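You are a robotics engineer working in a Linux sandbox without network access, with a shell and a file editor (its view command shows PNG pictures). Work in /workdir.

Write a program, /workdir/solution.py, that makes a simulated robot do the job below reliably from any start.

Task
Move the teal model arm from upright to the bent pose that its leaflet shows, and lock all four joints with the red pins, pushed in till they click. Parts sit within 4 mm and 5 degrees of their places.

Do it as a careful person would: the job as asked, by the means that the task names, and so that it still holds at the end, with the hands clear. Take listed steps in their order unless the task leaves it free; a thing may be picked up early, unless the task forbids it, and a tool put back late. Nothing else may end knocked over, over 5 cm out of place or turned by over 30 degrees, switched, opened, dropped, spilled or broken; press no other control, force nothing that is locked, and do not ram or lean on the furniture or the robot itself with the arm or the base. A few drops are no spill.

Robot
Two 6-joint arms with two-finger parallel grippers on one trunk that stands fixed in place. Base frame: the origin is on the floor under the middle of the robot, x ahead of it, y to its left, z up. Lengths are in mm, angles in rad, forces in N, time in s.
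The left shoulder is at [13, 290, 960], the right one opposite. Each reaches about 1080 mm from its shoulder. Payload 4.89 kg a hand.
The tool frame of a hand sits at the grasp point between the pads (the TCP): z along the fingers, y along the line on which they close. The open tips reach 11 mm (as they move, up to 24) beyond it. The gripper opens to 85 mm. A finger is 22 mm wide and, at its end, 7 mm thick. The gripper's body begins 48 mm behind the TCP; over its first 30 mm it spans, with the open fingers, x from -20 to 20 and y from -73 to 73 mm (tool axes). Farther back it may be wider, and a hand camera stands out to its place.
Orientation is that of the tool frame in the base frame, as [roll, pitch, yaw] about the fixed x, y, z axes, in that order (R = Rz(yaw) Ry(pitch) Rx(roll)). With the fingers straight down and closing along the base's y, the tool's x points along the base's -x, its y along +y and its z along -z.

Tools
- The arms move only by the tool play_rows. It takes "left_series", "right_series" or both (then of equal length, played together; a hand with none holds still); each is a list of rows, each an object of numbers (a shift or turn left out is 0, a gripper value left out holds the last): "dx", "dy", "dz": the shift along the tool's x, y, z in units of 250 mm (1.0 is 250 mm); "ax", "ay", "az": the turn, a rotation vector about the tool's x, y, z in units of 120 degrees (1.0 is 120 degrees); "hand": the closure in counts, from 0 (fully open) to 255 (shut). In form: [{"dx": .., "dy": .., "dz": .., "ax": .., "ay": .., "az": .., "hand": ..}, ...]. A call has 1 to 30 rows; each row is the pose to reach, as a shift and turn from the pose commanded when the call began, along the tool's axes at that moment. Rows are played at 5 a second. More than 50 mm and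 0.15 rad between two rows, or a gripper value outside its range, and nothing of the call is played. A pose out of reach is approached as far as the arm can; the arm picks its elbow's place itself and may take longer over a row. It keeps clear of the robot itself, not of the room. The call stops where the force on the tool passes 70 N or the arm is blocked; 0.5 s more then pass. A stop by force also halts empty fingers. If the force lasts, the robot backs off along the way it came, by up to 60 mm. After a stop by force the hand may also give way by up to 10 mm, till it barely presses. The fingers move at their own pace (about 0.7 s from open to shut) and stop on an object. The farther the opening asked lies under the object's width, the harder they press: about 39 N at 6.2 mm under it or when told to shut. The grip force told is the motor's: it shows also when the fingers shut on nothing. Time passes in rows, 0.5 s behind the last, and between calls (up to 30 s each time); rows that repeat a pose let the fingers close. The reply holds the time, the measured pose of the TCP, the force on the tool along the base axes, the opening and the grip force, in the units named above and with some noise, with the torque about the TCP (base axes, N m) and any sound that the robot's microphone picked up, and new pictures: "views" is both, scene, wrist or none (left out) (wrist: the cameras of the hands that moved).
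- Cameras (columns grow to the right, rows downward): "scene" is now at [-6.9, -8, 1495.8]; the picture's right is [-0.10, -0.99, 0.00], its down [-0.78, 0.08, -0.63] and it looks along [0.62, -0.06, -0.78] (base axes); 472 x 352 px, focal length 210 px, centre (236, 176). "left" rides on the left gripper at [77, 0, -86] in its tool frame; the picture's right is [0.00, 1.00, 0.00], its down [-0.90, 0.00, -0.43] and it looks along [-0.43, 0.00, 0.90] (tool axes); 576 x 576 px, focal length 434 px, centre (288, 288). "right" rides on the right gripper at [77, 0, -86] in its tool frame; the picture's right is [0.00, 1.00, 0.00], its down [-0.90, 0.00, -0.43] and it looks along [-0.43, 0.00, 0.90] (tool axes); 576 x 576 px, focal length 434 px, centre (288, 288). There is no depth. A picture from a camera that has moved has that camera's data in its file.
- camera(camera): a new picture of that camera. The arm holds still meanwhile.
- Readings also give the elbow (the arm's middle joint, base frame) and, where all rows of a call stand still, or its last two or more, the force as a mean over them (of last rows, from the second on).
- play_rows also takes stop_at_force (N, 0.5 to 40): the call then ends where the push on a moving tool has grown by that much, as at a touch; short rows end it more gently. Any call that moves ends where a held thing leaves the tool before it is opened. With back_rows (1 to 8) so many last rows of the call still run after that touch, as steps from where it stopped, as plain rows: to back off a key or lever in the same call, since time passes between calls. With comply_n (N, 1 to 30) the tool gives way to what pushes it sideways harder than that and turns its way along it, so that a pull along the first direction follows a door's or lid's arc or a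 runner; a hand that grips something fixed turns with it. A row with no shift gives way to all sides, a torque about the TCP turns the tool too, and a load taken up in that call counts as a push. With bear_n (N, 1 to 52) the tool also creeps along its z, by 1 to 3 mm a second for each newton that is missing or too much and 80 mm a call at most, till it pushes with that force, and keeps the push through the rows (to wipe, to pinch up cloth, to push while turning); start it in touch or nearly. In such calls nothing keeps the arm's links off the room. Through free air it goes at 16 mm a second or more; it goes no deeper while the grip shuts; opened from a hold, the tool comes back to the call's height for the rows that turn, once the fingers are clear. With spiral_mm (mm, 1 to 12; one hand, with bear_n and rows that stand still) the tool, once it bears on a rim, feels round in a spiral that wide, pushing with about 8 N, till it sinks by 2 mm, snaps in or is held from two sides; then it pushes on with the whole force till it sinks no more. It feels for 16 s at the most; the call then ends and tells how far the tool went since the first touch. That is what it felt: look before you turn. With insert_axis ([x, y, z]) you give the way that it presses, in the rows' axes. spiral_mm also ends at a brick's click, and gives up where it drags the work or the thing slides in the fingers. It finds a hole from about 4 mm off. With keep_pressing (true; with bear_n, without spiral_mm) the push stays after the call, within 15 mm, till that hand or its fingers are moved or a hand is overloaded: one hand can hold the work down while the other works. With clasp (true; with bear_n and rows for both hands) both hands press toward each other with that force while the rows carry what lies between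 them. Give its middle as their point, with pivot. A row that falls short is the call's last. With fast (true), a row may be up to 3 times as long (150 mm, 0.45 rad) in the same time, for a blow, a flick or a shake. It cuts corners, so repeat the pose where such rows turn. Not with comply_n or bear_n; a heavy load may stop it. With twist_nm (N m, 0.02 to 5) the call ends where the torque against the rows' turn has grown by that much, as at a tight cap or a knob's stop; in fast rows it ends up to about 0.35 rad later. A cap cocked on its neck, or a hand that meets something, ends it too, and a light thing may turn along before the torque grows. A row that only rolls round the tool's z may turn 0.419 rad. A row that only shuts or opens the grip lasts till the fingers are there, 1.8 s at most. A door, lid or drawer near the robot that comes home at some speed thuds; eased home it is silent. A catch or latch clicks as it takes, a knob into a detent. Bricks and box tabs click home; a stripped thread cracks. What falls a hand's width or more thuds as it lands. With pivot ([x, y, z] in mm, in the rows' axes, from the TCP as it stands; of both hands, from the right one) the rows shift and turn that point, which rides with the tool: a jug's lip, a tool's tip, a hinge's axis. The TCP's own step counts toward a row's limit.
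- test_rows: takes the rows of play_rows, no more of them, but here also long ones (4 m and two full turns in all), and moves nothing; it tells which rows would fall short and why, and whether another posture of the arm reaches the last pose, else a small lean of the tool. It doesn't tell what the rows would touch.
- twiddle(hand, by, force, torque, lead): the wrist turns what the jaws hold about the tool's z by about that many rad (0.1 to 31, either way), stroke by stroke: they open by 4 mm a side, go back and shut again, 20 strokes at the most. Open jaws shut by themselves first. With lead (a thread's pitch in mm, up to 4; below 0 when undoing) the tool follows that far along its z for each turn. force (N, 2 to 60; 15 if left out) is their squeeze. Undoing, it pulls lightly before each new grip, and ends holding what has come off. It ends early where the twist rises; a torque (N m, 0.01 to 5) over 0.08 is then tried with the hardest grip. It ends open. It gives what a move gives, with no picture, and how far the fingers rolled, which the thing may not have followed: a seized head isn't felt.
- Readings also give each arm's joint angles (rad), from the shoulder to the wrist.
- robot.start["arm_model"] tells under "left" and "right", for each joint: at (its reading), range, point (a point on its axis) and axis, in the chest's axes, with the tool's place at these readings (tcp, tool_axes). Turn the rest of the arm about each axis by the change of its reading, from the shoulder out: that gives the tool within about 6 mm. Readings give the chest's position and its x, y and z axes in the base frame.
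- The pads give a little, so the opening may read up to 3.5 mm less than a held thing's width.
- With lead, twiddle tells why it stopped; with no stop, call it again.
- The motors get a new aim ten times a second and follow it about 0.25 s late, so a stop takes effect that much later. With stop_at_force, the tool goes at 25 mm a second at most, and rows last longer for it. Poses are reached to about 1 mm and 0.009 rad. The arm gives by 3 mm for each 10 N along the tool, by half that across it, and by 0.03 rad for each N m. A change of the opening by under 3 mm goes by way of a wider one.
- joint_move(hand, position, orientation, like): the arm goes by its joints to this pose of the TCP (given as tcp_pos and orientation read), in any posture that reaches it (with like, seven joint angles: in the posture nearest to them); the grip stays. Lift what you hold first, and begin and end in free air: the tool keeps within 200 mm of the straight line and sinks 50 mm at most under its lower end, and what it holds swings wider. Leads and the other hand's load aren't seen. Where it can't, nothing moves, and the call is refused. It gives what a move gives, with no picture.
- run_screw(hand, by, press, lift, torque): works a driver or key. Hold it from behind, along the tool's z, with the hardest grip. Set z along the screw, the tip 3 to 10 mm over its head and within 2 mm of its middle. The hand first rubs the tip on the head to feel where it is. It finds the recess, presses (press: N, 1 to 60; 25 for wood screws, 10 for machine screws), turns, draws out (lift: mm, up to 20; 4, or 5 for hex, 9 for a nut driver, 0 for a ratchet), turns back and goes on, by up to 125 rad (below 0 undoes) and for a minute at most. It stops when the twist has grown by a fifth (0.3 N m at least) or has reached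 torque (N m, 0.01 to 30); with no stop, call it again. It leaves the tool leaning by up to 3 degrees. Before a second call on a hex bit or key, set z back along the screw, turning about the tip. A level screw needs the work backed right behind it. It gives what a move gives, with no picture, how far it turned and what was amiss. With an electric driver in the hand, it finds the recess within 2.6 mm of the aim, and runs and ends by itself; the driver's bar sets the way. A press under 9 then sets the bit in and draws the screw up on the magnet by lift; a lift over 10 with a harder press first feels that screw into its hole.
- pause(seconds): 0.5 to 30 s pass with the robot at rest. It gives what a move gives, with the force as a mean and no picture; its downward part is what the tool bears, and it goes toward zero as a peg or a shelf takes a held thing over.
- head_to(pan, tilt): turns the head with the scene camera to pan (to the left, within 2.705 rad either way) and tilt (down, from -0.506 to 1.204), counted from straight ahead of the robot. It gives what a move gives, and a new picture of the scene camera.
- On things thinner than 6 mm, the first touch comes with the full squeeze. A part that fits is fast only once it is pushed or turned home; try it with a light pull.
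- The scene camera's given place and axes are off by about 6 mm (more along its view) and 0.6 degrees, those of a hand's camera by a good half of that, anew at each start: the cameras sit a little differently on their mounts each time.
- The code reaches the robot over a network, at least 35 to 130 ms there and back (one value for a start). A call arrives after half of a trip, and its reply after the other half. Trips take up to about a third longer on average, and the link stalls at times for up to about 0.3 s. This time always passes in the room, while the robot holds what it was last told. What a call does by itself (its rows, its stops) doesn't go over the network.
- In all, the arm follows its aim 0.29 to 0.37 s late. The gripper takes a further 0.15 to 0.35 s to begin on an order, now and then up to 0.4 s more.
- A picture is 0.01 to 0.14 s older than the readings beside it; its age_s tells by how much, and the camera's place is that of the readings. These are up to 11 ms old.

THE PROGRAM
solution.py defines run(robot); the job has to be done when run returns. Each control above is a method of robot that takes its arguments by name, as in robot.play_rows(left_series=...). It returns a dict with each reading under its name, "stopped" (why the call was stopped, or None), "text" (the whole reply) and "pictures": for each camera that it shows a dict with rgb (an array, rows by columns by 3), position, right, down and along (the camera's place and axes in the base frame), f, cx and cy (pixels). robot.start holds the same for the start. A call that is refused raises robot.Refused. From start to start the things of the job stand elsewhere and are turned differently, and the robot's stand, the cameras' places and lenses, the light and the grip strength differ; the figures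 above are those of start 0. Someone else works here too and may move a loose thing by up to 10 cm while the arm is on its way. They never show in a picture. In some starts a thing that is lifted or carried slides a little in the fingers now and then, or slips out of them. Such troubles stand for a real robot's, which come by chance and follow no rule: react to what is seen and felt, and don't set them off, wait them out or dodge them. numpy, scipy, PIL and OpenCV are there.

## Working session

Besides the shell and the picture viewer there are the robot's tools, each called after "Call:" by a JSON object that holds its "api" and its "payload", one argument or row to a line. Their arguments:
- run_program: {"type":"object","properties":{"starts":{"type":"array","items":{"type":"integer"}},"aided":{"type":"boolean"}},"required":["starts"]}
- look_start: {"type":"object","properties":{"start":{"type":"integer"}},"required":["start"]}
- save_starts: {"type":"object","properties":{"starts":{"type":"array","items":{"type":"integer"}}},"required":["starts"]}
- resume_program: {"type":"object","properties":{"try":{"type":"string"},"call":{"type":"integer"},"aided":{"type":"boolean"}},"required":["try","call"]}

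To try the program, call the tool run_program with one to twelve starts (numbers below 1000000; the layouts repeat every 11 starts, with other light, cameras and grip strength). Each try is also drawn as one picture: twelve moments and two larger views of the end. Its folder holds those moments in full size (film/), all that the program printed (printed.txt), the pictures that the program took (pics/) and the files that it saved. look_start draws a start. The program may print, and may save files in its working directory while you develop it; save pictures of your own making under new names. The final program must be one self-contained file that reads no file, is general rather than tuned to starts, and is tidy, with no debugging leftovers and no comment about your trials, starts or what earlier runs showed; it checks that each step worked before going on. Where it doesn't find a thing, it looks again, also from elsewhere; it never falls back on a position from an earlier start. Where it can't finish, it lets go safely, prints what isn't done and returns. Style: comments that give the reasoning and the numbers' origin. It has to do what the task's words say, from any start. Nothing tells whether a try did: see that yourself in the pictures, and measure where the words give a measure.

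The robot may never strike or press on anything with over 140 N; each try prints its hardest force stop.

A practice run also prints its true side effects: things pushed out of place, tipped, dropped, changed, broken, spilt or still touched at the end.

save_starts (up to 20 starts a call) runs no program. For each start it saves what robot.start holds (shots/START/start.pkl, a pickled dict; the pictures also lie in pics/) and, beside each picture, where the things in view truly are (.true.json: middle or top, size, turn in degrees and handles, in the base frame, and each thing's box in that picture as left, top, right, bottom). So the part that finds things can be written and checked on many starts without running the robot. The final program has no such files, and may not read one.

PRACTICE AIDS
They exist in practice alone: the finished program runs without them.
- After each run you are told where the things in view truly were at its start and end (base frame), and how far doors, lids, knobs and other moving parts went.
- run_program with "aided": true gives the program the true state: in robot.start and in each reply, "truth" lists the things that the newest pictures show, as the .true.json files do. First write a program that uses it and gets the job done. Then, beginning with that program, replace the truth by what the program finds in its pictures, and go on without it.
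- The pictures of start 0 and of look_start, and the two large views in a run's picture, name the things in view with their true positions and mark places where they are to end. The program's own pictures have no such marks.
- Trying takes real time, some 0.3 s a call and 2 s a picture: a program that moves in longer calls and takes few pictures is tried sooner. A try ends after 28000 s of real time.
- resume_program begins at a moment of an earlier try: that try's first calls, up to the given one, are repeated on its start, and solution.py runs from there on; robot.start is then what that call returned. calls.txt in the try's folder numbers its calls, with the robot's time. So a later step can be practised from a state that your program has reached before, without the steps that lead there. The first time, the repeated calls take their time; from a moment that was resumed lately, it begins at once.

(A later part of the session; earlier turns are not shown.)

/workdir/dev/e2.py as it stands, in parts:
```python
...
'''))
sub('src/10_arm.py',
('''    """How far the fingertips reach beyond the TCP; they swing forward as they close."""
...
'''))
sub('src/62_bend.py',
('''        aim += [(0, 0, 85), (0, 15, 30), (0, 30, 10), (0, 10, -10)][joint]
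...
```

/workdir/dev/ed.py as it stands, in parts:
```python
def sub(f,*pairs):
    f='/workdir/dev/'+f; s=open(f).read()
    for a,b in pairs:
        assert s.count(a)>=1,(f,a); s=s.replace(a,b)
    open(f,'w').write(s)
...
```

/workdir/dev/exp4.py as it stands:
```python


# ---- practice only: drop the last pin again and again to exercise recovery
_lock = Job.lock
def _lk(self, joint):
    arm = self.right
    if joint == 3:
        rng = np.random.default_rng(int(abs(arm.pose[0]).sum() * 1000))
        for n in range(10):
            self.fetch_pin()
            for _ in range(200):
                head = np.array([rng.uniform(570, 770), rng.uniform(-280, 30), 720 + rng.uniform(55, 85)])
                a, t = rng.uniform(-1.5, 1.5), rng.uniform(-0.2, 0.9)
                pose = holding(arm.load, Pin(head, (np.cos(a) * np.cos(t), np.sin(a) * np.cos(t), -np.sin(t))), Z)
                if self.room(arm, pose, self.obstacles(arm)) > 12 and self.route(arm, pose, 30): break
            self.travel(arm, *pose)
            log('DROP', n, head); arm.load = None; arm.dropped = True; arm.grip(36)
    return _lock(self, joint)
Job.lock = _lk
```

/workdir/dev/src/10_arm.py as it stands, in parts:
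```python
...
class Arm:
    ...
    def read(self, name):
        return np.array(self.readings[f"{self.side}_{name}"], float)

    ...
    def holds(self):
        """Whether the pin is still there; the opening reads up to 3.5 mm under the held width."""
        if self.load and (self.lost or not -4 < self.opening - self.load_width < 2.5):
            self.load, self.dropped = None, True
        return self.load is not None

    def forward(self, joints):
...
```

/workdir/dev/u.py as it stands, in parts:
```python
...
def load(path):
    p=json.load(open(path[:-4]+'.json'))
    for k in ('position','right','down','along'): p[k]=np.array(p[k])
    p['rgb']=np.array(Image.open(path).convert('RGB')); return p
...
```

Call:
{"api": "run_program", "payload": {
  "starts": [42,43,44,45,46,47,48,49,50,51]
}}

```text
start 42: the program ran to its end; ended at 526 s after 243 calls; force stops 0; side effects: none; picture: runs/021_start42/film.png
truly, at the start (base frame, mm): lock pin middle [509.0, -159.0, 729.0], turned -59.0 degrees; lock pin middle [716.0, -114.0, 729.0], turned -161.0 degrees; lock pin middle [537.0, -218.0, 752.0], turned 69.0 degrees; lock pin middle [728.0, -248.0, 729.0], turned 122.0 degrees; model arm hand middle [648.0, -12.0, 1010.0], turned to -0.0 degrees (shut -15.0, open 90.0); model arm forearm middle [656.0, -4.0, 952.0], turned to -0.0 degrees (shut -15.0, open 95.0); model arm upper link middle [664.0, 3.0, 869.0], turned to -0.0 degrees (shut -15.0, open 55.0); model arm turntable middle [664.0, 4.0, 779.0], turned to 45.0 degrees (shut -20.0, open 65.0); backup battery middle [585.0, 275.0, 748.0], turned -87.0 degrees; fuse packet middle [490.0, 270.0, 748.0], turned -95.0 degrees; pin holder middle [610.0, -180.0, 734.0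], turned -83.0 degrees; servo motor middle [397.0, 275.0, 749.0], turned -84.0 degrees; brown mailer right inner wall middle [446.0, 366.0, 741.0], turned to 0.0 degrees (shut 90.0, open 0.0)
truly, at the end (base frame, mm): lock pin middle [656.0, 9.0, 828.0], turned -90.0 degrees; lock pin middle [646.0, 67.0, 870.0], turned -90.0 degrees; lock pin middle [637.0, 121.0, 825.0], turned -91.0 degrees; lock pin middle [621.0, -36.0, 774.0], turned 45.0 degrees; model arm upper link middle [667.0, 30.0, 858.0], turned to 35.2 degrees (shut -15.0, open 55.0); model arm forearm middle [658.0, 99.0, 858.0], turned to 75.6 degrees (shut -15.0, open 95.0); model arm hand middle [646.0, 121.0, 815.0], turned to 70.2 degrees (shut -15.0, open 90.0); model arm turntable middle [668.0, -5.0, 779.0], turned to -0.4 degrees (shut -20.0, open 65.0); fuse packet middle [490.0, 270.0, 748.0], turned -95.0 degrees; backup battery middle [585.0, 275.0, 748.0], turned -87.0 degrees; pin holder middle [610.0, -180.0, 734.0], turned -83.0 degrees; brown mailer right inner wall middle [446.0, 366.0, 741.0], turned to 0.0 degrees (shut 90.0, open 0.0); brown mailer right wall top middle [446.0, 400.0, 741.0], turned to 0.0 degrees (shut 90.0, open 0.0); servo motor middle [397.0, 275.0, 749.0], turned -84.0 degrees; brown mailer right outer wall middle [446.0, 435.0, 741.0], turned to -0.0 degrees (shut 90.0, open 0.0); brown mailer right back ear middle [534.0, 445.0, 741.0], turned to 0.0 degrees (shut 90.0, open 0.0)
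truly, parts that move: model arm hand turns from -15 (shut) to 90 (open) degrees: -0 at the start, -0 to 70.5 on the way, 70.2 at the end; model arm forearm turns from -15 (shut) to 95 (open) degrees: -0 at the start, -0 to 75.7 on the way, 75.6 at the end; model arm upper link turns from -15 (shut) to 55 (open) degrees: -0 at the start, -0 to 35.2 on the way, 35.2 at the end; model arm turntable turns from -20 (shut) to 65 (open) degrees: 45 at the start, -1.4 to 45 on the way, -0.4 at the end; brown mailer right inner wall turns from 90 (shut) to 0 (open) degrees: 0 at the start, 0 to 0 on the way, 0 at the end; brown mailer right wall top turns from 90 (shut) to 0 (open) degrees: 0 at the start, 0 to 0 on the way, 0 at the end; brown mailer right back ear turns from 90 (shut) to 0 (open) degrees: 0 at the start, 0 to 0 on the way, 0 at the end; brown mailer right outer wall turns from 90 (shut) to 0 (open) degrees: -0 at the start, -0 to -0 on the way, -0 at the end
Done: the model arm is bent and its four pins are home.

start 43: the program ran to its end; ended at 601 s after 272 calls; force stops 0; side effects: none; picture: runs/021_start43/film.png
truly, at the start (base frame, mm): lock pin middle [550.0, -262.0, 729.0], turned -8.0 degrees; lock pin middle [529.0, -195.0, 729.0], turned 55.0 degrees; lock pin middle [654.0, -276.0, 729.0], turned -48.0 degrees; lock pin middle [751.0, -128.0, 729.0], turned -157.0 degrees; model arm hand middle [648.0, -12.0, 1010.0], turned to -0.0 degrees (shut -15.0, open 90.0); model arm forearm middle [656.0, -4.0, 952.0], turned to -0.0 degrees (shut -15.0, open 95.0); model arm upper link middle [664.0, 3.0, 869.0], turned to -0.0 degrees (shut -15.0, open 55.0); model arm turntable middle [664.0, 4.0, 779.0],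 turned to 45.0 degrees (shut -20.0, open 65.0); backup battery middle [585.0, 275.0, 748.0], turned -87.0 degrees; fuse packet middle [490.0, 270.0, 748.0], turned -95.0 degrees; pin holder middle [645.0, -170.0, 734.0], turned -90.0 degrees; servo motor middle [397.0, 275.0, 749.0], turned -84.0 degrees; brown mailer right inner wall middle [446.0, 366.0, 741.0], turned to 0.0 degrees (shut 90.0, open 0.0)
truly, at the end (base frame, mm): lock pin middle [646.0, 67.0, 870.0], turned -90.0 degrees; lock pin middle [637.0, 121.0, 826.0], turned -90.0 degrees; lock pin middle [621.0, -36.0, 774.0], turned 102.0 degrees; lock pin middle [656.0, 9.0, 828.0], turned -90.0 degrees; model arm upper link middle [667.0, 30.0, 858.0], turned to 35.1 degrees (shut -15.0, open 55.0); model arm forearm middle [657.0, 99.0, 858.0], turned to 75.0 degrees (shut -15.0, open 95.0); model arm hand middle [646.0, 121.0, 816.0], turned to 69.9 degrees (shut -15.0, open 90.0); model arm turntable middle [668.0, -5.0, 779.0], turned to -0.3 degrees (shut -20.0, open 65.0); fuse packet middle [490.0, 270.0, 748.0], turned -95.0 degrees; backup battery middle [585.0, 275.0, 748.0], turned -87.0 degrees; pin holder middle [645.0, -170.0, 734.0], turned -90.0 degrees; brown mailer right inner wall middle [446.0, 366.0, 741.0], turned to 0.0 degrees (shut 90.0, open 0.0); brown mailer right wall top middle [446.0, 400.0, 741.0], turned to 0.0 degrees (shut 90.0, open 0.0); servo motor middle [397.0, 275.0, 749.0], turned -84.0 degrees; brown mailer right outer wall middle [446.0, 435.0, 741.0], turned to -0.0 degrees (shut 90.0, open 0.0); brown mailer right back ear middle [534.0, 445.0, 741.0], turned to 0.0 degrees (shut 90.0, open 0.0)
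truly, parts that move: model arm hand turns from -15 (shut) to 90 (open) degrees: -0 at the start, -0 to 70.6 on the way, 69.9 at the end; model arm forearm turns from -15 (shut) to 95 (open) degrees: -0 at the start, -0 to 75.4 on the way, 75 at the end; model arm upper link turns from -15 (shut) to 55 (open) degrees: -0 at the start, -0 to 35.4 on the way, 35.1 at the end; model arm turntable turns from -20 (shut) to 65 (open) degrees: 45 at the start, -1.5 to 45 on the way, -0.3 at the end; brown mailer right inner wall turns from 90 (shut) to 0 (open) degrees: 0 at the start, 0 to 0 on the way, 0 at the end; brown mailer right wall top turns from 90 (shut) to 0 (open) degrees: 0 at the start, 0 to 0 on the way, 0 at the end; brown mailer right back ear turns from 90 (shut) to 0 (open) degrees: 0 at the start, 0 to 0 on the way, 0 at the end; brown mailer right lid wing turns from 90 (shut) to 0 (open) degrees: 0 at the start, 0 to 0 on the way, 0 at the end
Done: the model arm is bent and its four pins are home.

start 44: the program ran to its end; ended at 501 s after 231 calls; force stops 0; side effects: none; picture: runs/021_start44/film.png
truly, at the start (base frame, mm): lock pin middle [504.0, -207.0, 729.0], turned -91.0 degrees; lock pin middle [723.0, -267.0, 729.0], turned -11.0 degrees; lock pin middle [647.0, -247.0, 729.0], turned 173.0 degrees; lock pin middle [574.0, -242.0, 729.0], turned -105.0 degrees; model arm hand middle [648.0, -12.0, 1010.0], turned to -0.0 degrees (shut -15.0, open 90.0); model arm forearm middle [656.0, -4.0, 952.0], turned to -0.0 degrees (shut -15.0, open 95.0); model arm upper link middle [664.0, 3.0, 869.0], turned to -0.0 degrees (shut -15.0, open 55.0); model arm turntable middle [664.0, 4.0, 779.0], turned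 to 45.0 degrees (shut -20.0, open 65.0); backup battery middle [585.0, 275.0, 748.0], turned -87.0 degrees; fuse packet middle [490.0, 270.0, 748.0], turned -95.0 degrees; servo motor middle [397.0, 275.0, 749.0], turned -84.0 degrees; brown mailer right inner wall middle [446.0, 366.0, 741.0], turned to 0.0 degrees (shut 90.0, open 0.0); pin holder middle [645.0, -170.0, 734.0], turned -90.0 degrees; brown mailer right wall top middle [446.0, 400.0, 741.0], turned to 0.0 degrees (shut 90.0, open 0.0); brown mailer right back ear middle [534.0, 445.0, 741.0], turned to 0.0 degrees (shut 90.0, open 0.0)
truly, at the end (base frame, mm): lock pin middle [637.0, 121.0, 826.0], turned -90.0 degrees; lock pin middle [656.0, 9.0, 828.0], turned -90.0 degrees; lock pin middle [621.0, -36.0, 774.0], turned 119.0 degrees; lock pin middle [646.0, 67.0, 870.0], turned -90.0 degrees; model arm upper link middle [667.0, 30.0, 858.0], turned to 35.2 degrees (shut -15.0, open 55.0); model arm forearm middle [657.0, 99.0, 858.0], turned to 75.3 degrees (shut -15.0, open 95.0); model arm hand middle [646.0, 121.0, 815.0], turned to 70.1 degrees (shut -15.0, open 90.0); model arm turntable middle [668.0, -5.0, 779.0], turned to -0.3 degrees (shut -20.0, open 65.0); fuse packet middle [490.0, 270.0, 748.0], turned -95.0 degrees; backup battery middle [585.0, 275.0, 748.0], turned -87.0 degrees; pin holder middle [645.0, -170.0, 734.0], turned -90.0 degrees; brown mailer right inner wall middle [446.0, 366.0, 741.0], turned to 0.0 degrees (shut 90.0, open 0.0); brown mailer right wall top middle [446.0, 400.0, 741.0], turned to 0.0 degrees (shut 90.0, open 0.0); servo motor middle [397.0, 275.0, 749.0], turned -84.0 degrees; brown mailer right outer wall middle [446.0, 435.0, 741.0], turned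 to -0.0 degrees (shut 90.0, open 0.0); brown mailer right back ear middle [534.0, 445.0, 741.0], turned to 0.0 degrees (shut 90.0, open 0.0)
truly, parts that move: model arm hand turns from -15 (shut) to 90 (open) degrees: -0 at the start, -0 to 70.3 on the way, 70.1 at the end; model arm forearm turns from -15 (shut) to 95 (open) degrees: -0 at the start, -0 to 75.6 on the way, 75.3 at the end; model arm upper link turns from -15 (shut) to 55 (open) degrees: -0 at the start, -0.1 to 35.2 on the way, 35.2 at the end; model arm turntable turns from -20 (shut) to 65 (open) degrees: 45 at the start, -1.5 to 45.2 on the way, -0.3 at the end; brown mailer right inner wall turns from 90 (shut) to 0 (open) degrees: 0 at the start, 0 to 0 on the way, 0 at the end; brown mailer right wall top turns from 90 (shut) to 0 (open) degrees: 0 at the start, 0 to 0 on the way, 0 at the end; brown mailer right back ear turns from 90 (shut) to 0 (open) degrees: 0 at the start, 0 to 0 on the way, 0 at the end; brown mailer right outer wall turns from 90 (shut) to 0 (open) degrees: -0 at the start, -0 to -0 on the way, -0 at the end
Done: the model arm is bent and its four pins are home.

start 45: the program ran to its end; ended at 563 s after 251 calls; force stops 0; side effects: none; picture: runs/021_start45/film.png
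truly, at the start (base frame, mm): lock pin middle [592.0, -123.0, 729.0], turned 109.0 degrees; lock pin middle [522.0, -184.0, 729.0], turned -7.0 degrees; lock pin middle [646.0, -256.0, 729.0], turned 37.0 degrees; lock pin middle [582.0, -279.0, 729.0], turned -56.0 degrees; model arm hand middle [648.0, -12.0, 1010.0], turned to -0.0 degrees (shut -15.0, open 90.0); model arm forearm middle [656.0, -4.0, 952.0], turned to -0.0 degrees (shut -15.0, open 95.0); model arm upper link middle [664.0, 3.0, 869.0], turned to -0.0 degrees (shut -15.0, open 55.0); model arm turntable middle [664.0, 4.0, 779.0], turned to 45.0 degrees (shut -20.0, open 65.0); pin holder middle [645.0, -170.0, 734.0], turned -90.0 degrees; backup battery middle [585.0, 275.0, 748.0], turned -87.0 degrees; fuse packet middle [490.0, 270.0, 748.0], turned -95.0 degrees; servo motor middle [397.0, 275.0, 749.0], turned -84.0 degrees; leaflet middle [870.0, -230.0, 853.0], turned -90.0 degrees; brown mailer right inner wall middle [446.0, 366.0, 741.0], turned to 0.0 degrees (shut 90.0, open 0.0)
truly, at the end (base frame, mm): lock pin middle [637.0, 121.0, 826.0], turned -90.0 degrees; lock pin middle [646.0, 67.0, 870.0], turned -90.0 degrees; lock pin middle [621.0, -36.0, 774.0], turned 72.0 degrees; lock pin middle [656.0, 9.0, 828.0], turned -90.0 degrees; model arm upper link middle [667.0, 30.0, 858.0], turned to 35.1 degrees (shut -15.0, open 55.0); model arm forearm middle [658.0, 99.0, 858.0], turned to 75.1 degrees (shut -15.0, open 95.0); model arm hand middle [646.0, 121.0, 816.0], turned to 70.0 degrees (shut -15.0, open 90.0); model arm turntable middle [668.0, -5.0, 779.0], turned to -0.3 degrees (shut -20.0, open 65.0); fuse packet middle [490.0, 270.0, 748.0], turned -95.0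 degrees; backup battery middle [585.0, 275.0, 748.0], turned -87.0 degrees; pin holder middle [645.0, -170.0, 734.0], turned -90.0 degrees; brown mailer right inner wall middle [446.0, 366.0, 741.0], turned to 0.0 degrees (shut 90.0, open 0.0); brown mailer right wall top middle [446.0, 400.0, 741.0], turned to 0.0 degrees (shut 90.0, open 0.0); servo motor middle [397.0, 275.0, 749.0], turned -84.0 degrees; brown mailer right outer wall middle [446.0, 435.0, 741.0], turned to -0.0 degrees (shut 90.0, open 0.0); brown mailer right back ear middle [534.0, 445.0, 741.0], turned to 0.0 degrees (shut 90.0, open 0.0)
truly, parts that move: model arm hand turns from -15 (shut) to 90 (open) degrees: -0 at the start, -0 to 70.2 on the way, 70 at the end; model arm forearm turns from -15 (shut) to 95 (open) degrees: -0 at the start, -0 to 75.5 on the way, 75.1 at the end; model arm upper link turns from -15 (shut) to 55 (open) degrees: -0 at the start, -0.4 to 35.5 on the way, 35.1 at the end; model arm turntable turns from -20 (shut) to 65 (open) degrees: 45 at the start, -1.5 to 45.2 on the way, -0.3 at the end; brown mailer right inner wall turns from 90 (shut) to 0 (open) degrees: 0 at the start, 0 to 0 on the way, 0 at the end; brown mailer right wall top turns from 90 (shut) to 0 (open) degrees: 0 at the start, 0 to 0 on the way, 0 at the end; brown mailer right outer wall turns from 90 (shut) to 0 (open) degrees: -0 at the start, -0 to -0 on the way, -0 at the end; brown mailer right back ear turns from 90 (shut) to 0 (open) degrees: 0 at the start, 0 to 0 on the way, 0 at the end
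Done: the model arm is bent and its four pins are home.

start 46: the program ran to its end; ended at 544 s after 241 calls; force stops 0; side effects: none; picture: runs/021_start46/film.png
truly, at the start (base frame, mm): lock pin middle [720.0, -110.0, 729.0], turned -99.0 degrees; lock pin middle [591.0, -286.0, 729.0], turned 123.0 degrees; lock pin middle [737.0, -258.0, 729.0], turned -109.0 degrees; lock pin middle [641.0, -230.0, 729.0], turned 78.0 degrees; model arm forearm middle [656.0, -4.0, 952.0], turned to -0.0 degrees (shut -15.0, open 95.0); model arm hand middle [648.0, -12.0, 1010.0], turned to -0.0 degrees (shut -15.0, open 90.0); model arm upper link middle [664.0, 3.0, 869.0], turned to -0.0 degrees (shut -15.0, open 55.0); model arm turntable middle [664.0, 4.0, 779.0], turned to 45.0 degrees (shut -20.0, open 65.0); backup battery middle [585.0, 275.0, 748.0], turned -87.0 degrees; pin holder middle [645.0, -170.0, 734.0], turned -90.0 degrees; fuse packet middle [490.0, 270.0, 748.0], turned -95.0 degrees; servo motor middle [397.0, 275.0, 749.0], turned -84.0 degrees; leaflet middle [879.0, -275.0, 853.0], turned -90.0 degrees; brown mailer right inner wall middle [446.0, 366.0, 741.0], turned to 0.0 degrees (shut 90.0, open 0.0)
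truly, at the end (base frame, mm): lock pin middle [636.0, 121.0, 826.0], turned -90.0 degrees; lock pin middle [646.0, 67.0, 870.0], turned -90.0 degrees; lock pin middle [621.0, -36.0, 774.0], turned 52.0 degrees; lock pin middle [656.0, 9.0, 828.0], turned -90.0 degrees; model arm upper link middle [667.0, 30.0, 858.0], turned to 35.1 degrees (shut -15.0, open 55.0); model arm forearm middle [657.0, 99.0, 858.0], turned to 75.1 degrees (shut -15.0, open 95.0); model arm hand middle [646.0, 121.0, 816.0], turned to 70.0 degrees (shut -15.0, open 90.0); model arm turntable middle [668.0, -5.0, 779.0], turned to -0.2 degrees (shut -20.0, open 65.0); fuse packet middle [490.0, 270.0, 748.0], turned -95.0 degrees; backup battery middle [585.0, 275.0, 748.0], turned -87.0 degrees; pin holder middle [645.0, -170.0, 734.0], turned -90.0 degrees; brown mailer right inner wall middle [446.0, 366.0, 741.0], turned to 0.0 degrees (shut 90.0, open 0.0); brown mailer right wall top middle [446.0, 400.0, 741.0], turned to 0.0 degrees (shut 90.0, open 0.0); servo motor middle [397.0, 275.0, 749.0], turned -84.0 degrees; brown mailer right outer wall middle [446.0, 435.0, 741.0], turned to -0.0 degrees (shut 90.0, open 0.0); brown mailer right back ear middle [534.0, 445.0, 741.0], turned to 0.0 degrees (shut 90.0, open 0.0)
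truly, parts that move: model arm forearm turns from -15 (shut) to 95 (open) degrees: -0 at the start, -0 to 75.5 on the way, 75.1 at the end; model arm hand turns from -15 (shut) to 90 (open) degrees: -0 at the start, -0 to 70.7 on the way, 70 at the end; model arm upper link turns from -15 (shut) to 55 (open) degrees: -0 at the start, -0.1 to 35.5 on the way, 35.1 at the end; model arm turntable turns from -20 (shut) to 65 (open) degrees: 45 at the start, -1.7 to 45.2 on the way, -0.2 at the end; brown mailer right inner wall turns from 90 (shut) to 0 (open) degrees: 0 at the start, 0 to 0 on the way, 0 at the end; brown mailer right lid wing turns from 90 (shut) to 0 (open) degrees: 0 at the start, 0 to 0 on the way, 0 at the end; brown mailer right back ear turns from 90 (shut) to 0 (open) degrees: 0 at the start, 0 to 0 on the way, 0 at the end; brown mailer right wall top turns from 90 (shut) to 0 (open) degrees: 0 at the start, 0 to 0 on the way, 0 at the end
Done: the model arm is bent and its four pins are home.

start 47: the program ran to its end; ended at 556 s after 237 calls; force stops 0; side effects: none; picture: runs/021_start47/film.png
truly, at the start (base frame, mm): lock pin middle [602.0, -121.0, 729.0], turned -80.0 degrees; lock pin middle [756.0, -110.0, 729.0], turned 164.0 degrees; lock pin middle [746.0, -230.0, 729.0], turned -13.0 degrees; lock pin middle [626.0, -259.0, 729.0], turned -87.0 degrees; model arm hand middle [648.0, -12.0, 1010.0], turned to -0.0 degrees (shut -15.0, open 90.0); model arm forearm middle [656.0, -4.0, 952.0], turned to -0.0 degrees (shut -15.0, open 95.0); model arm upper link middle [664.0, 3.0, 869.0], turned to -0.0 degrees (shut -15.0, open 55.0); pin holder middle [645.0, -170.0, 734.0], turned -90.0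 degrees; model arm turntable middle [664.0, 4.0, 779.0], turned to 45.0 degrees (shut -20.0, open 65.0); fuse packet middle [490.0, 270.0, 748.0], turned -95.0 degrees; backup battery middle [585.0, 275.0, 748.0], turned -87.0 degrees; leaflet middle [883.0, -288.0, 853.0], turned -90.0 degrees; servo motor middle [397.0, 275.0, 749.0], turned -84.0 degrees; brown mailer right inner wall middle [446.0, 366.0, 741.0], turned to 0.0 degrees (shut 90.0, open 0.0); brown mailer right wall top middle [446.0, 400.0, 741.0], turned to 0.0 degrees (shut 90.0, open 0.0); brown mailer right back ear middle [534.0, 445.0, 741.0], turned to 0.0 degrees (shut 90.0, open 0.0)
truly, at the end (base frame, mm): lock pin middle [637.0, 121.0, 826.0], turned 90.0 degrees; lock pin middle [646.0, 67.0, 870.0], turned -90.0 degrees; lock pin middle [621.0, -36.0, 774.0], turned 76.0 degrees; lock pin middle [656.0, 9.0, 828.0], turned -90.0 degrees; model arm upper link middle [667.0, 30.0, 858.0], turned to 35.1 degrees (shut -15.0, open 55.0); model arm forearm middle [657.0, 99.0, 858.0], turned to 75.1 degrees (shut -15.0, open 95.0); model arm hand middle [646.0, 121.0, 816.0], turned to 70.0 degrees (shut -15.0, open 90.0); model arm turntable middle [668.0, -5.0, 779.0], turned to -0.3 degrees (shut -20.0, open 65.0); fuse packet middle [490.0, 270.0, 748.0], turned -95.0 degrees; backup battery middle [585.0, 275.0, 748.0], turned -87.0 degrees; pin holder middle [645.0, -170.0, 734.0], turned -90.0 degrees; brown mailer right inner wall middle [446.0, 366.0, 741.0], turned to 0.0 degrees (shut 90.0, open 0.0); brown mailer right wall top middle [446.0, 400.0, 741.0], turned to 0.0 degrees (shut 90.0, open 0.0); servo motor middle [397.0, 275.0, 749.0], turned -84.0 degrees; brown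 mailer right outer wall middle [446.0, 435.0, 741.0], turned to -0.0 degrees (shut 90.0, open 0.0); brown mailer right back ear middle [534.0, 445.0, 741.0], turned to 0.0 degrees (shut 90.0, open 0.0)
truly, parts that move: model arm hand turns from -15 (shut) to 90 (open) degrees: -0 at the start, -0 to 70.4 on the way, 70 at the end; model arm forearm turns from -15 (shut) to 95 (open) degrees: -0 at the start, -0 to 75.3 on the way, 75.1 at the end; model arm upper link turns from -15 (shut) to 55 (open) degrees: -0 at the start, -0.1 to 35.2 on the way, 35.1 at the end; model arm turntable turns from -20 (shut) to 65 (open) degrees: 45 at the start, -1.3 to 45 on the way, -0.3 at the end; brown mailer right inner wall turns from 90 (shut) to 0 (open) degrees: 0 at the start, 0 to 0 on the way, 0 at the end; brown mailer right wall top turns from 90 (shut) to 0 (open) degrees: 0 at the start, 0 to 0 on the way, 0 at the end; brown mailer right back ear turns from 90 (shut) to 0 (open) degrees: 0 at the start, 0 to 0 on the way, 0 at the end; brown mailer right outer wall turns from 90 (shut) to 0 (open) degrees: -0 at the start, -0 to -0 on the way, -0 at the end
Done: the model arm is bent and its four pins are home.

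start 48: the program ran to its end; ended at 553 s after 248 calls; force stops 0; side effects: none; picture: runs/021_start48/film.png
truly, at the start (base frame, mm): lock pin middle [525.0, -114.0, 729.0], turned -153.0 degrees; lock pin middle [569.0, -246.0, 729.0], turned 59.0 degrees; lock pin middle [732.0, -114.0, 729.0], turned -106.0 degrees; lock pin middle [645.0, -253.0, 729.0], turned -143.0 degrees; model arm hand middle [648.0, -12.0, 1010.0], turned to -0.0 degrees (shut -15.0, open 90.0); model arm forearm middle [656.0, -4.0, 952.0], turned to -0.0 degrees (shut -15.0, open 95.0); model arm upper link middle [664.0, 3.0, 869.0], turned to -0.0 degrees (shut -15.0, open 55.0); model arm turntable middle [664.0, 4.0, 779.0], turned to 45.0 degrees (shut -20.0, open 65.0); backup battery middle [585.0, 275.0, 748.0], turned -87.0 degrees; pin holder middle [645.0, -170.0, 734.0], turned -90.0 degrees; fuse packet middle [490.0, 270.0, 748.0], turned -95.0 degrees; servo motor middle [397.0, 275.0, 749.0], turned -84.0 degrees; leaflet middle [879.0, -275.0, 853.0], turned -90.0 degrees; brown mailer right inner wall middle [446.0, 366.0, 741.0], turned to 0.0 degrees (shut 90.0, open 0.0); brown mailer right wall top middle [446.0, 400.0, 741.0], turned to 0.0 degrees (shut 90.0, open 0.0)
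truly, at the end (base frame, mm): lock pin middle [646.0, 67.0, 870.0], turned -90.0 degrees; lock pin middle [656.0, 9.0, 828.0], turned -90.0 degrees; lock pin middle [637.0, 121.0, 825.0], turned -90.0 degrees; lock pin middle [621.0, -36.0, 774.0], turned 136.0 degrees; model arm upper link middle [667.0, 30.0, 858.0], turned to 35.4 degrees (shut -15.0, open 55.0); model arm forearm middle [657.0, 100.0, 858.0], turned to 75.3 degrees (shut -15.0, open 95.0); model arm hand middle [646.0, 121.0, 815.0], turned to 69.8 degrees (shut -15.0, open 90.0); model arm turntable middle [668.0, -5.0, 779.0], turned to -0.3 degrees (shut -20.0, open 65.0); fuse packet middle [490.0, 270.0, 748.0], turned -95.0 degrees; backup battery middle [585.0, 275.0, 748.0], turned -87.0 degrees; pin holder middle [645.0, -170.0, 734.0], turned -90.0 degrees; brown mailer right inner wall middle [446.0, 366.0, 741.0], turned to 0.0 degrees (shut 90.0, open 0.0); brown mailer right wall top middle [446.0, 400.0, 741.0], turned to 0.0 degrees (shut 90.0, open 0.0); servo motor middle [397.0, 275.0, 749.0], turned -84.0 degrees; brown mailer right outer wall middle [446.0, 435.0, 741.0], turned to -0.0 degrees (shut 90.0, open 0.0); brown mailer right back ear middle [534.0, 445.0, 741.0], turned to 0.0 degrees (shut 90.0, open 0.0)
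truly, parts that move: model arm hand turns from -15 (shut) to 90 (open) degrees: -0 at the start, -0 to 70.4 on the way, 69.8 at the end; model arm forearm turns from -15 (shut) to 95 (open) degrees: -0 at the start, -0 to 75.9 on the way, 75.3 at the end; model arm upper link turns from -15 (shut) to 55 (open) degrees: -0 at the start, -0.3 to 35.6 on the way, 35.4 at the end; model arm turntable turns from -20 (shut) to 65 (open) degrees: 45 at the start, -1.3 to 45.1 on the way, -0.3 at the end; brown mailer right inner wall turns from 90 (shut) to 0 (open) degrees: 0 at the start, 0 to 0 on the way, 0 at the end; brown mailer right wall top turns from 90 (shut) to 0 (open) degrees: 0 at the start, 0 to 0 on the way, 0 at the end; brown mailer right back ear turns from 90 (shut) to 0 (open) degrees: 0 at the start, 0 to 0 on the way, 0 at the end; brown mailer right outer wall turns from 90 (shut) to 0 (open) degrees: -0 at the start, -0 to -0 on the way, -0 at the end
Done: the model arm is bent and its four pins are home.

start 49: the program ran to its end; ended at 510 s after 243 calls; force stops 0; side effects: none; picture: runs/021_start49/film.png
truly, at the start (base frame, mm): lock pin middle [654.0, -284.0, 729.0], turned 20.0 degrees; lock pin middle [757.0, -200.0, 729.0], turned 162.0 degrees; lock pin middle [518.0, -206.0, 729.0], turned -152.0 degrees; lock pin middle [596.0, -98.0, 729.0], turned -112.0 degrees; model arm hand middle [648.0, -12.0, 1010.0], turned to -0.0 degrees (shut -15.0, open 90.0); model arm forearm middle [656.0, -4.0, 952.0], turned to -0.0 degrees (shut -15.0, open 95.0); model arm upper link middle [664.0, 3.0, 869.0], turned to -0.0 degrees (shut -15.0, open 55.0); model arm turntable middle [664.0, 4.0, 779.0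], turned to 45.0 degrees (shut -20.0, open 65.0); backup battery middle [585.0, 275.0, 748.0], turned -87.0 degrees; fuse packet middle [490.0, 270.0, 748.0], turned -95.0 degrees; servo motor middle [397.0, 275.0, 749.0], turned -84.0 degrees; pin holder middle [645.0, -170.0, 734.0], turned -90.0 degrees; brown mailer right inner wall middle [446.0, 366.0, 741.0], turned to 0.0 degrees (shut 90.0, open 0.0); brown mailer right wall top middle [446.0, 400.0, 741.0], turned to 0.0 degrees (shut 90.0, open 0.0)
truly, at the end (base frame, mm): lock pin middle [621.0, -36.0, 774.0], turned 80.0 degrees; lock pin middle [646.0, 67.0, 870.0], turned -90.0 degrees; lock pin middle [656.0, 9.0, 828.0], turned -90.0 degrees; lock pin middle [637.0, 121.0, 826.0], turned -90.0 degrees; model arm upper link middle [667.0, 30.0, 858.0], turned to 35.1 degrees (shut -15.0, open 55.0); model arm forearm middle [657.0, 99.0, 858.0], turned to 75.3 degrees (shut -15.0, open 95.0); model arm hand middle [646.0, 121.0, 815.0], turned to 70.0 degrees (shut -15.0, open 90.0); model arm turntable middle [668.0, -5.0, 779.0], turned to -0.3 degrees (shut -20.0, open 65.0); fuse packet middle [490.0, 270.0, 748.0], turned -95.0 degrees; backup battery middle [585.0, 275.0, 748.0], turned -87.0 degrees; pin holder middle [645.0, -170.0, 734.0], turned -90.0 degrees; brown mailer right inner wall middle [446.0, 366.0, 741.0], turned to 0.0 degrees (shut 90.0, open 0.0); brown mailer right wall top middle [446.0, 400.0, 741.0], turned to 0.0 degrees (shut 90.0, open 0.0); servo motor middle [397.0, 275.0, 749.0], turned -84.0 degrees; brown mailer right outer wall middle [446.0, 435.0, 741.0], turned to -0.0 degrees (shut 90.0, open 0.0); brown mailer right back ear middle [534.0, 445.0, 741.0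], turned to 0.0 degrees (shut 90.0, open 0.0)
truly, parts that move: model arm hand turns from -15 (shut) to 90 (open) degrees: -0 at the start, -0 to 70.6 on the way, 70 at the end; model arm forearm turns from -15 (shut) to 95 (open) degrees: -0 at the start, -0 to 75.6 on the way, 75.3 at the end; model arm upper link turns from -15 (shut) to 55 (open) degrees: -0 at the start, -0.1 to 35.3 on the way, 35.1 at the end; model arm turntable turns from -20 (shut) to 65 (open) degrees: 45 at the start, -1.3 to 45.1 on the way, -0.3 at the end; brown mailer right inner wall turns from 90 (shut) to 0 (open) degrees: 0 at the start, 0 to 0 on the way, 0 at the end; brown mailer right wall top turns from 90 (shut) to 0 (open) degrees: 0 at the start, 0 to 0 on the way, 0 at the end; brown mailer right back ear turns from 90 (shut) to 0 (open) degrees: 0 at the start, 0 to 0 on the way, 0 at the end; brown mailer right outer wall turns from 90 (shut) to 0 (open) degrees: -0 at the start, -0 to -0 on the way, -0 at the end
Done: the model arm is bent and its four pins are home.

start 50: the program ran to its end; ended at 611 s after 260 calls; force stops 0; side effects: none; picture: runs/021_start50/film.png
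truly, at the start (base frame, mm): lock pin middle [664.0, -129.0, 729.0], turned 116.0 degrees; lock pin middle [636.0, -276.0, 729.0], turned 40.0 degrees; lock pin middle [568.0, -242.0, 729.0], turned -132.0 degrees; model arm forearm middle [656.0, -4.0, 952.0], turned to -0.0 degrees (shut -15.0, open 95.0); model arm hand middle [648.0, -12.0, 1010.0], turned to -0.0 degrees (shut -15.0, open 90.0); model arm upper link middle [664.0, 3.0, 869.0], turned to -0.0 degrees (shut -15.0, open 55.0); backup battery middle [585.0, 275.0, 748.0], turned -87.0 degrees; model arm turntable middle [664.0, 4.0, 779.0], turned to 45.0 degrees (shut -20.0, open 65.0); fuse packet middle [490.0, 270.0, 748.0], turned -95.0 degrees; servo motor middle [397.0, 275.0, 749.0], turned -84.0 degrees; brown mailer right inner wall middle [446.0, 366.0, 741.0], turned to 0.0 degrees (shut 90.0, open 0.0); brown mailer right wall top middle [446.0, 400.0, 741.0], turned to 0.0 degrees (shut 90.0, open 0.0); brown mailer right back ear middle [534.0, 445.0, 741.0], turned to 0.0 degrees (shut 90.0, open 0.0); pin holder middle [645.0, -170.0, 734.0], turned -90.0 degrees; brown mailer right lid wing middle [623.0, 455.0, 741.0], turned to 0.0 degrees (shut 90.0, open 0.0); brown mailer right outer wall middle [446.0, 435.0, 741.0], turned to -0.0 degrees (shut 90.0, open 0.0)
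truly, at the end (base frame, mm): lock pin middle [646.0, 67.0, 870.0], turned -90.0 degrees; lock pin middle [621.0, -36.0, 774.0], turned 79.0 degrees; lock pin middle [656.0, 9.0, 828.0], turned -90.0 degrees; lock pin middle [637.0, 121.0, 826.0], turned -89.0 degrees; model arm upper link middle [667.0, 30.0, 858.0], turned to 35.2 degrees (shut -15.0, open 55.0); model arm forearm middle [657.0, 99.0, 858.0], turned to 75.2 degrees (shut -15.0, open 95.0); model arm hand middle [646.0, 121.0, 815.0], turned to 70.0 degrees (shut -15.0, open 90.0); model arm turntable middle [668.0, -5.0, 779.0], turned to -0.3 degrees (shut -20.0, open 65.0); fuse packet middle [490.0, 270.0, 748.0], turned -95.0 degrees; backup battery middle [585.0, 275.0, 748.0], turned -87.0 degrees; pin holder middle [645.0, -170.0, 734.0], turned -90.0 degrees; brown mailer right inner wall middle [446.0, 366.0, 741.0], turned to 0.0 degrees (shut 90.0, open 0.0); brown mailer right wall top middle [446.0, 400.0, 741.0], turned to 0.0 degrees (shut 90.0, open 0.0); servo motor middle [397.0, 275.0, 749.0], turned -84.0 degrees; brown mailer right outer wall middle [446.0, 435.0, 741.0], turned to -0.0 degrees (shut 90.0, open 0.0); brown mailer right back ear middle [534.0, 445.0, 741.0], turned to 0.0 degrees (shut 90.0, open 0.0)
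truly, parts that move: model arm forearm turns from -15 (shut) to 95 (open) degrees: -0 at the start, -0 to 75.6 on the way, 75.2 at the end; model arm hand turns from -15 (shut) to 90 (open) degrees: -0 at the start, -0 to 70.3 on the way, 70 at the end; model arm upper link turns from -15 (shut) to 55 (open) degrees: -0 at the start, -0 to 35.2 on the way, 35.2 at the end; model arm turntable turns from -20 (shut) to 65 (open) degrees: 45 at the start, -1.4 to 45 on the way, -0.3 at the end; brown mailer right inner wall turns from 90 (shut) to 0 (open) degrees: 0 at the start, 0 to 0 on the way, 0 at the end; brown mailer right wall top turns from 90 (shut) to 0 (open) degrees: 0 at the start, 0 to 0 on the way, 0 at the end; brown mailer right back ear turns from 90 (shut) to 0 (open) degrees: 0 at the start, 0 to 0 on the way, 0 at the end; brown mailer right lid wing turns from 90 (shut) to 0 (open) degrees: 0 at the start, 0 to 0 on the way, 0 at the end
Done: the model arm is bent and its four pins are home.

start 51: the program ran to its end; ended at 533 s after 235 calls; force stops 0; side effects: none; picture: runs/021_start51/film.png
truly, at the start (base frame, mm): lock pin middle [638.0, -74.0, 737.0], turned -127.0 degrees; lock pin middle [511.0, -203.0, 729.0], turned -163.0 degrees; lock pin middle [725.0, -258.0, 729.0], turned 128.0 degrees; lock pin middle [649.0, -221.0, 729.0], turned 150.0 degrees; model arm forearm middle [656.0, -4.0, 952.0], turned to -0.0 degrees (shut -15.0, open 95.0); model arm hand middle [648.0, -12.0, 1010.0], turned to -0.0 degrees (shut -15.0, open 90.0); model arm upper link middle [664.0, 3.0, 869.0], turned to -0.0 degrees (shut -15.0, open 55.0); model arm turntable middle [664.0, 4.0, 779.0], turned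 to 45.0 degrees (shut -20.0, open 65.0); fuse packet middle [490.0, 270.0, 748.0], turned -95.0 degrees; backup battery middle [585.0, 275.0, 748.0], turned -87.0 degrees; servo motor middle [397.0, 275.0, 749.0], turned -84.0 degrees; brown mailer right inner wall middle [446.0, 366.0, 741.0], turned to 0.0 degrees (shut 90.0, open 0.0); brown mailer right wall top middle [446.0, 400.0, 741.0], turned to 0.0 degrees (shut 90.0, open 0.0); pin holder middle [645.0, -170.0, 734.0], turned -90.0 degrees; leaflet middle [877.0, -268.0, 853.0], turned -89.0 degrees; brown mailer right back ear middle [534.0, 445.0, 741.0], turned to 0.0 degrees (shut 90.0, open 0.0)
truly, at the end (base frame, mm): lock pin middle [637.0, 122.0, 826.0], turned -90.0 degrees; lock pin middle [656.0, 9.0, 828.0], turned -90.0 degrees; lock pin middle [621.0, -36.0, 774.0], turned 72.0 degrees; lock pin middle [646.0, 67.0, 870.0], turned -90.0 degrees; model arm upper link middle [667.0, 30.0, 858.0], turned to 35.1 degrees (shut -15.0, open 55.0); model arm forearm middle [658.0, 99.0, 859.0], turned to 75.0 degrees (shut -15.0, open 95.0); model arm hand middle [646.0, 122.0, 816.0], turned to 69.9 degrees (shut -15.0, open 90.0); model arm turntable middle [668.0, -5.0, 779.0], turned to -0.4 degrees (shut -20.0, open 65.0); fuse packet middle [490.0, 270.0, 748.0], turned -95.0 degrees; backup battery middle [585.0, 275.0, 748.0], turned -87.0 degrees; pin holder middle [645.0, -170.0, 734.0], turned -90.0 degrees; brown mailer right inner wall middle [446.0, 366.0, 741.0], turned to 0.0 degrees (shut 90.0, open 0.0); brown mailer right wall top middle [446.0, 400.0, 741.0], turned to 0.0 degrees (shut 90.0, open 0.0); servo motor middle [397.0, 275.0, 749.0], turned -84.0 degrees; brown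 mailer right outer wall middle [446.0, 435.0, 741.0], turned to -0.0 degrees (shut 90.0, open 0.0); brown mailer right back ear middle [534.0, 445.0, 741.0], turned to 0.0 degrees (shut 90.0, open 0.0)
truly, parts that move: model arm forearm turns from -15 (shut) to 95 (open) degrees: -0 at the start, -0 to 75.4 on the way, 75 at the end; model arm hand turns from -15 (shut) to 90 (open) degrees: -0 at the start, -0 to 70.4 on the way, 69.9 at the end; model arm upper link turns from -15 (shut) to 55 (open) degrees: -0 at the start, -0 to 35.1 on the way, 35.1 at the end; model arm turntable turns from -20 (shut) to 65 (open) degrees: 45 at the start, -1.4 to 45 on the way, -0.4 at the end; brown mailer right inner wall turns from 90 (shut) to 0 (open) degrees: 0 at the start, 0 to 0 on the way, 0 at the end; brown mailer right wall top turns from 90 (shut) to 0 (open) degrees: 0 at the start, 0 to 0 on the way, 0 at the end; brown mailer right back ear turns from 90 (shut) to 0 (open) degrees: 0 at the start, 0 to 0 on the way, 0 at the end; brown mailer right outer wall turns from 90 (shut) to 0 (open) degrees: -0 at the start, -0 to -0 on the way, -0 at the end
Done: the model arm is bent and its four pins are home.
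```

```bash
cd /workdir/runs; ls 021_start43; head -c 700 021_start43/calls.txt; echo; for d in 021_*; do echo $d $(grep -c -i 'left the tool' $d/calls.txt) $(grep -c -i thud $d/calls.txt) $(grep -c -i snap $d/calls.txt) $(ls $d/pics/*.png | wc -l); done; cat 021_start43/printed.txt | cut -c1-300
```

```text
calls.txt
film
film.png
pics
printed.txt
solution.py
1 1.4 s play_rows
2 3.9 s play_rows
3 5.0 s head_to
4 7.9 s play_rows
5 8.0 s camera
6 11.0 s play_rows
7 11.1 s camera
8 16.6 s play_rows
9 16.7 s camera
10 21.0 s play_rows
11 21.1 s camera
12 32.9 s play_rows
13 33.0 s camera
14 36.3 s play_rows
15 37.7 s play_rows
16 39.6 s play_rows
17 40.8 s play_rows
18 43.0 s play_rows
19 46.5 s play_rows
20 46.6 s camera
21 48.4 s play_rows
22 48.5 s camera
23 51.1 s play_rows
24 54.9 s play_rows
25 56.4 s play_rows
26 56.4 s camera
27 60.8 s play_rows
28 66.3 s play_rows
29 66.3 s camera
30 70.9 s play_rows
31 71.0 s camera
32 79.0 s play_rows
33 79.1 s camera
34 91.9 s play_rows
35 94.7 s play_rows
36 94.8 s camera
37 96.2 s play_rows
38 98.0 s pl
021_start42 0 0 0 53
021_start43 0 0 0 62
021_start44 0 0 0 55
021_start45 0 0 0 53
021_start46 0 0 0 54
021_start47 0 0 0 53
021_start48 0 0 0 53
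021_start49 0 0 0 53
021_start50 0 0 0 57
021_start51 0 0 0 53
Done: the model arm is bent and its four pins are home.
```

View /workdir/runs/021_start43/film.png

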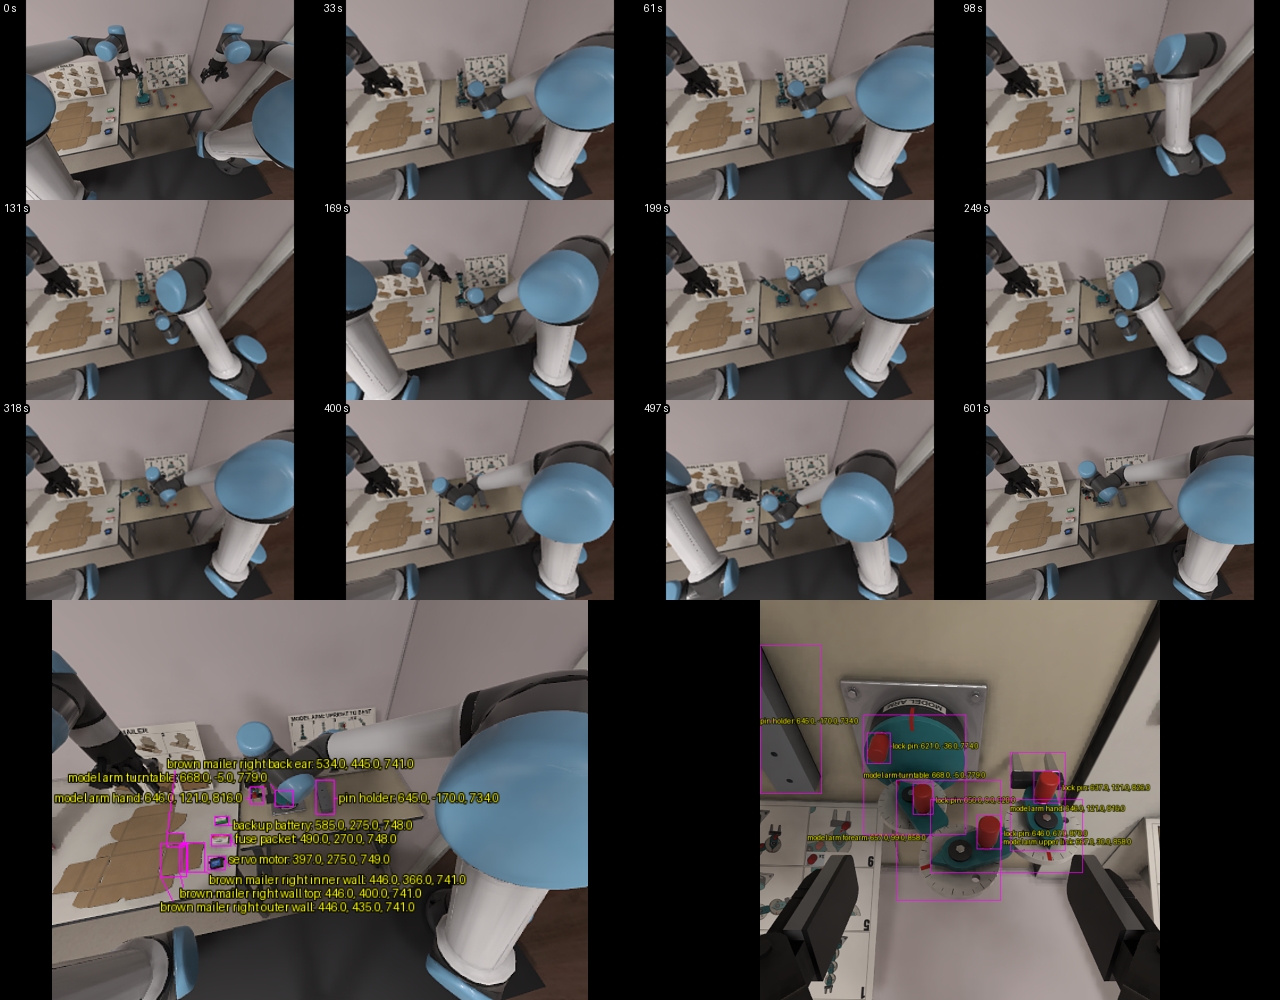

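```bash
cd /workdir/runs; ls 021_start43/pics | head -8; python - <<'E'
import glob,json,numpy as np
for s in (43,44,46,50,47):
    out=[]
    for f in sorted(glob.glob(f'021_start{s}/pics/*right.json')):
        j=json.load(open(f)); p=j.get('position'); 
        out.append('%s:%d,%d,%d'%(f.split('/')[-1][:3],*p))
    print(s,' '.join(out[5:]))
E
```

```text
000_left.json
000_left.png
000_right.json
000_right.png
000_scene.json
000_scene.png
003_scene.json
003_scene.png
43 016:415,-64,934 025:415,-64,934 027:415,-64,934 032:415,-64,935 037:583,-164,1010 039:715,-195,1009 042:645,-283,892 046:699,-231,881 065:468,-94,891 077:490,-36,845 086:461,-36,841 088:427,-49,919 095:427,-49,919 098:427,-49,919 103:426,-49,918 107:584,-164,1010 109:714,-192,1010 112:744,-116,931 114:776,-188,881 130:468,-94,892 142:585,10,958 150:585,9,988 153:417,14,969 160:417,15,969 162:417,15,969 166:417,15,969 170:583,-163,1009 172:714,-193,1010 174:547,-273,889 177:560,-197,882 192:503,-94,893 206:585,-164,1010 208:713,-195,1010 211:525,-4,1009 213:565,-92,890 215:643,-94,883 230:467,-93,891 240:574,67,1001 246:577,67,1030 248:407,72,920 256:407,72,920 258:407,72,920 260:407,72,920 262:407,72,920 267:409,73,919 270:585,-163,1010 272:713,-194,1009 274:525,-3,1010 276:539,-200,890 280:572,-132,878 294:501,-94,892 303:565,123,955 311:566,121,984 313:425,37,1011
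44 016:414,-66,935 024:414,-66,935 026:414,-66,935 031:414,-64,935 036:584,-166,1010 039:714,-195,1011 042:646,-235,930 045:639,-312,882 061:466,-95,893 073:490,-37,844 080:460,-38,846 082:425,-50,917 090:426,-49,918 092:426,-49,918 097:427,-51,918 101:584,-166,1011 103:714,-197,1010 106:719,-278,890 108:735,-204,883 126:467,-95,892 135:585,6,958 141:586,7,987 144:417,15,969 151:417,15,969 153:417,15,969 155:417,15,969 157:417,15,969 161:417,14,968 165:585,-165,1010 167:714,-196,1010 171:562,-238,890 175:636,-257,882 191:468,-94,891 202:576,67,1000 210:579,66,1029 213:408,70,921 219:407,70,921 221:407,70,921 226:410,70,919 229:584,-166,1010 231:715,-195,1011 233:490,-208,891 236:415,-207,880 250:469,-95,893 260:568,121,956 268:568,119,986 270:426,33,1011
46 016:415,-64,937 025:415,-64,937 027:415,-64,937 032:415,-64,935 037:585,-164,1010 039:715,-194,1009 043:726,-252,892 047:796,-278,882 063:470,-93,891 075:491,-36,843 082:462,-35,842 084:426,-50,918 092:426,-50,918 095:426,-50,918 099:427,-48,917 103:585,-165,1009 106:717,-191,1012 110:651,-234,890 112:579,-215,882 128:468,-94,893 138:584,8,957 147:587,10,988 150:417,13,966 160:417,14,966 162:417,14,966 166:418,14,968 170:585,-165,1010 172:714,-192,1008 174:601,-279,893 177:535,-322,881 191:503,-93,893 202:575,68,1001 211:578,68,1027 214:408,73,920 222:408,73,920 224:408,73,920 226:408,73,920 231:409,71,918 234:585,-165,1010 236:716,-192,1011 240:707,-108,927 243:782,-120,882 258:470,-94,891 270:567,122,955 276:567,120,985 278:427,35,1009
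50 016:416,-64,936 026:416,-64,935 028:416,-64,935 033:416,-65,935 038:583,-165,1011 041:716,-192,1006 044:642,-287,893 047:595,-226,882 067:469,-96,892 080:489,-35,845 087:461,-36,840 089:428,-49,919 097:428,-49,919 100:428,-49,919 105:427,-51,919 109:585,-165,1010 111:713,-194,1010 115:561,-234,890 119:617,-285,881 135:503,-94,892 147:586,8,959 154:587,11,987 157:420,13,969 165:420,13,969 167:420,13,969 171:418,15,969 175:584,-164,1011 177:714,-197,1009 180:675,-122,930 189:585,-165,1011 191:716,-194,1008 195:669,-116,930 197:602,-148,882 211:502,-95,892 225:575,67,1000 235:580,67,1029 237:408,72,920 245:408,72,920 247:408,72,920 249:408,72,920 253:411,71,919 257:585,-165,1011 259:716,-193,1011 261:711,-132,929 263:694,-204,877 279:445,-94,892 291:567,122,956 299:569,122,984 301:426,34,1010
47 016:415,-65,936 025:415,-65,936 027:415,-65,936 032:414,-65,935 037:584,-166,1011 039:715,-195,1010 043:741,-241,890 046:760,-167,882 066:469,-95,892 078:490,-36,844 088:461,-37,841 091:426,-51,918 098:427,-51,918 100:427,-51,918 105:426,-51,919 109:585,-165,1010 111:715,-195,1010 115:613,-260,891 117:536,-264,882 136:469,-95,892 145:585,8,959 153:586,8,986 156:417,14,969 163:416,14,970 165:416,14,970 169:417,14,969 173:585,-165,1011 175:715,-194,1009 179:759,-100,931 182:728,-209,860 195:467,-95,892 207:575,67,1000 214:577,65,1029 216:407,71,922 223:407,71,922 225:407,71,922 229:409,71,921 232:584,-165,1011 235:713,-195,1011 237:614,-118,930 240:590,-48,879 254:502,-95,892 264:565,121,956 273:567,121,984 276:423,34,1010
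```

```bash
cd /workdir/dev; python - <<'E'
from ed import *
f='src/62_bend.py'; s=open(f).read().rstrip('\n')+'\n'; open(f,'w').write(s)
sub('src/10_arm.py',('''            self.load, self.dropped = None, True
''','''            self.load, self.dropped = None, True
            print("The pin is not between the fingers; it will be looked for again.")
'''))
E
sh build.sh exp4.py; grep -n -B3 'fetching a pin' ../solution.py
```

```text
1158-            self.let_go()
1159-        raise Failed(f"the {JOINTS[joint]} did not come to its mark")
1160-
1161:    # ------------------------------------------------------------ fetching a pin
```

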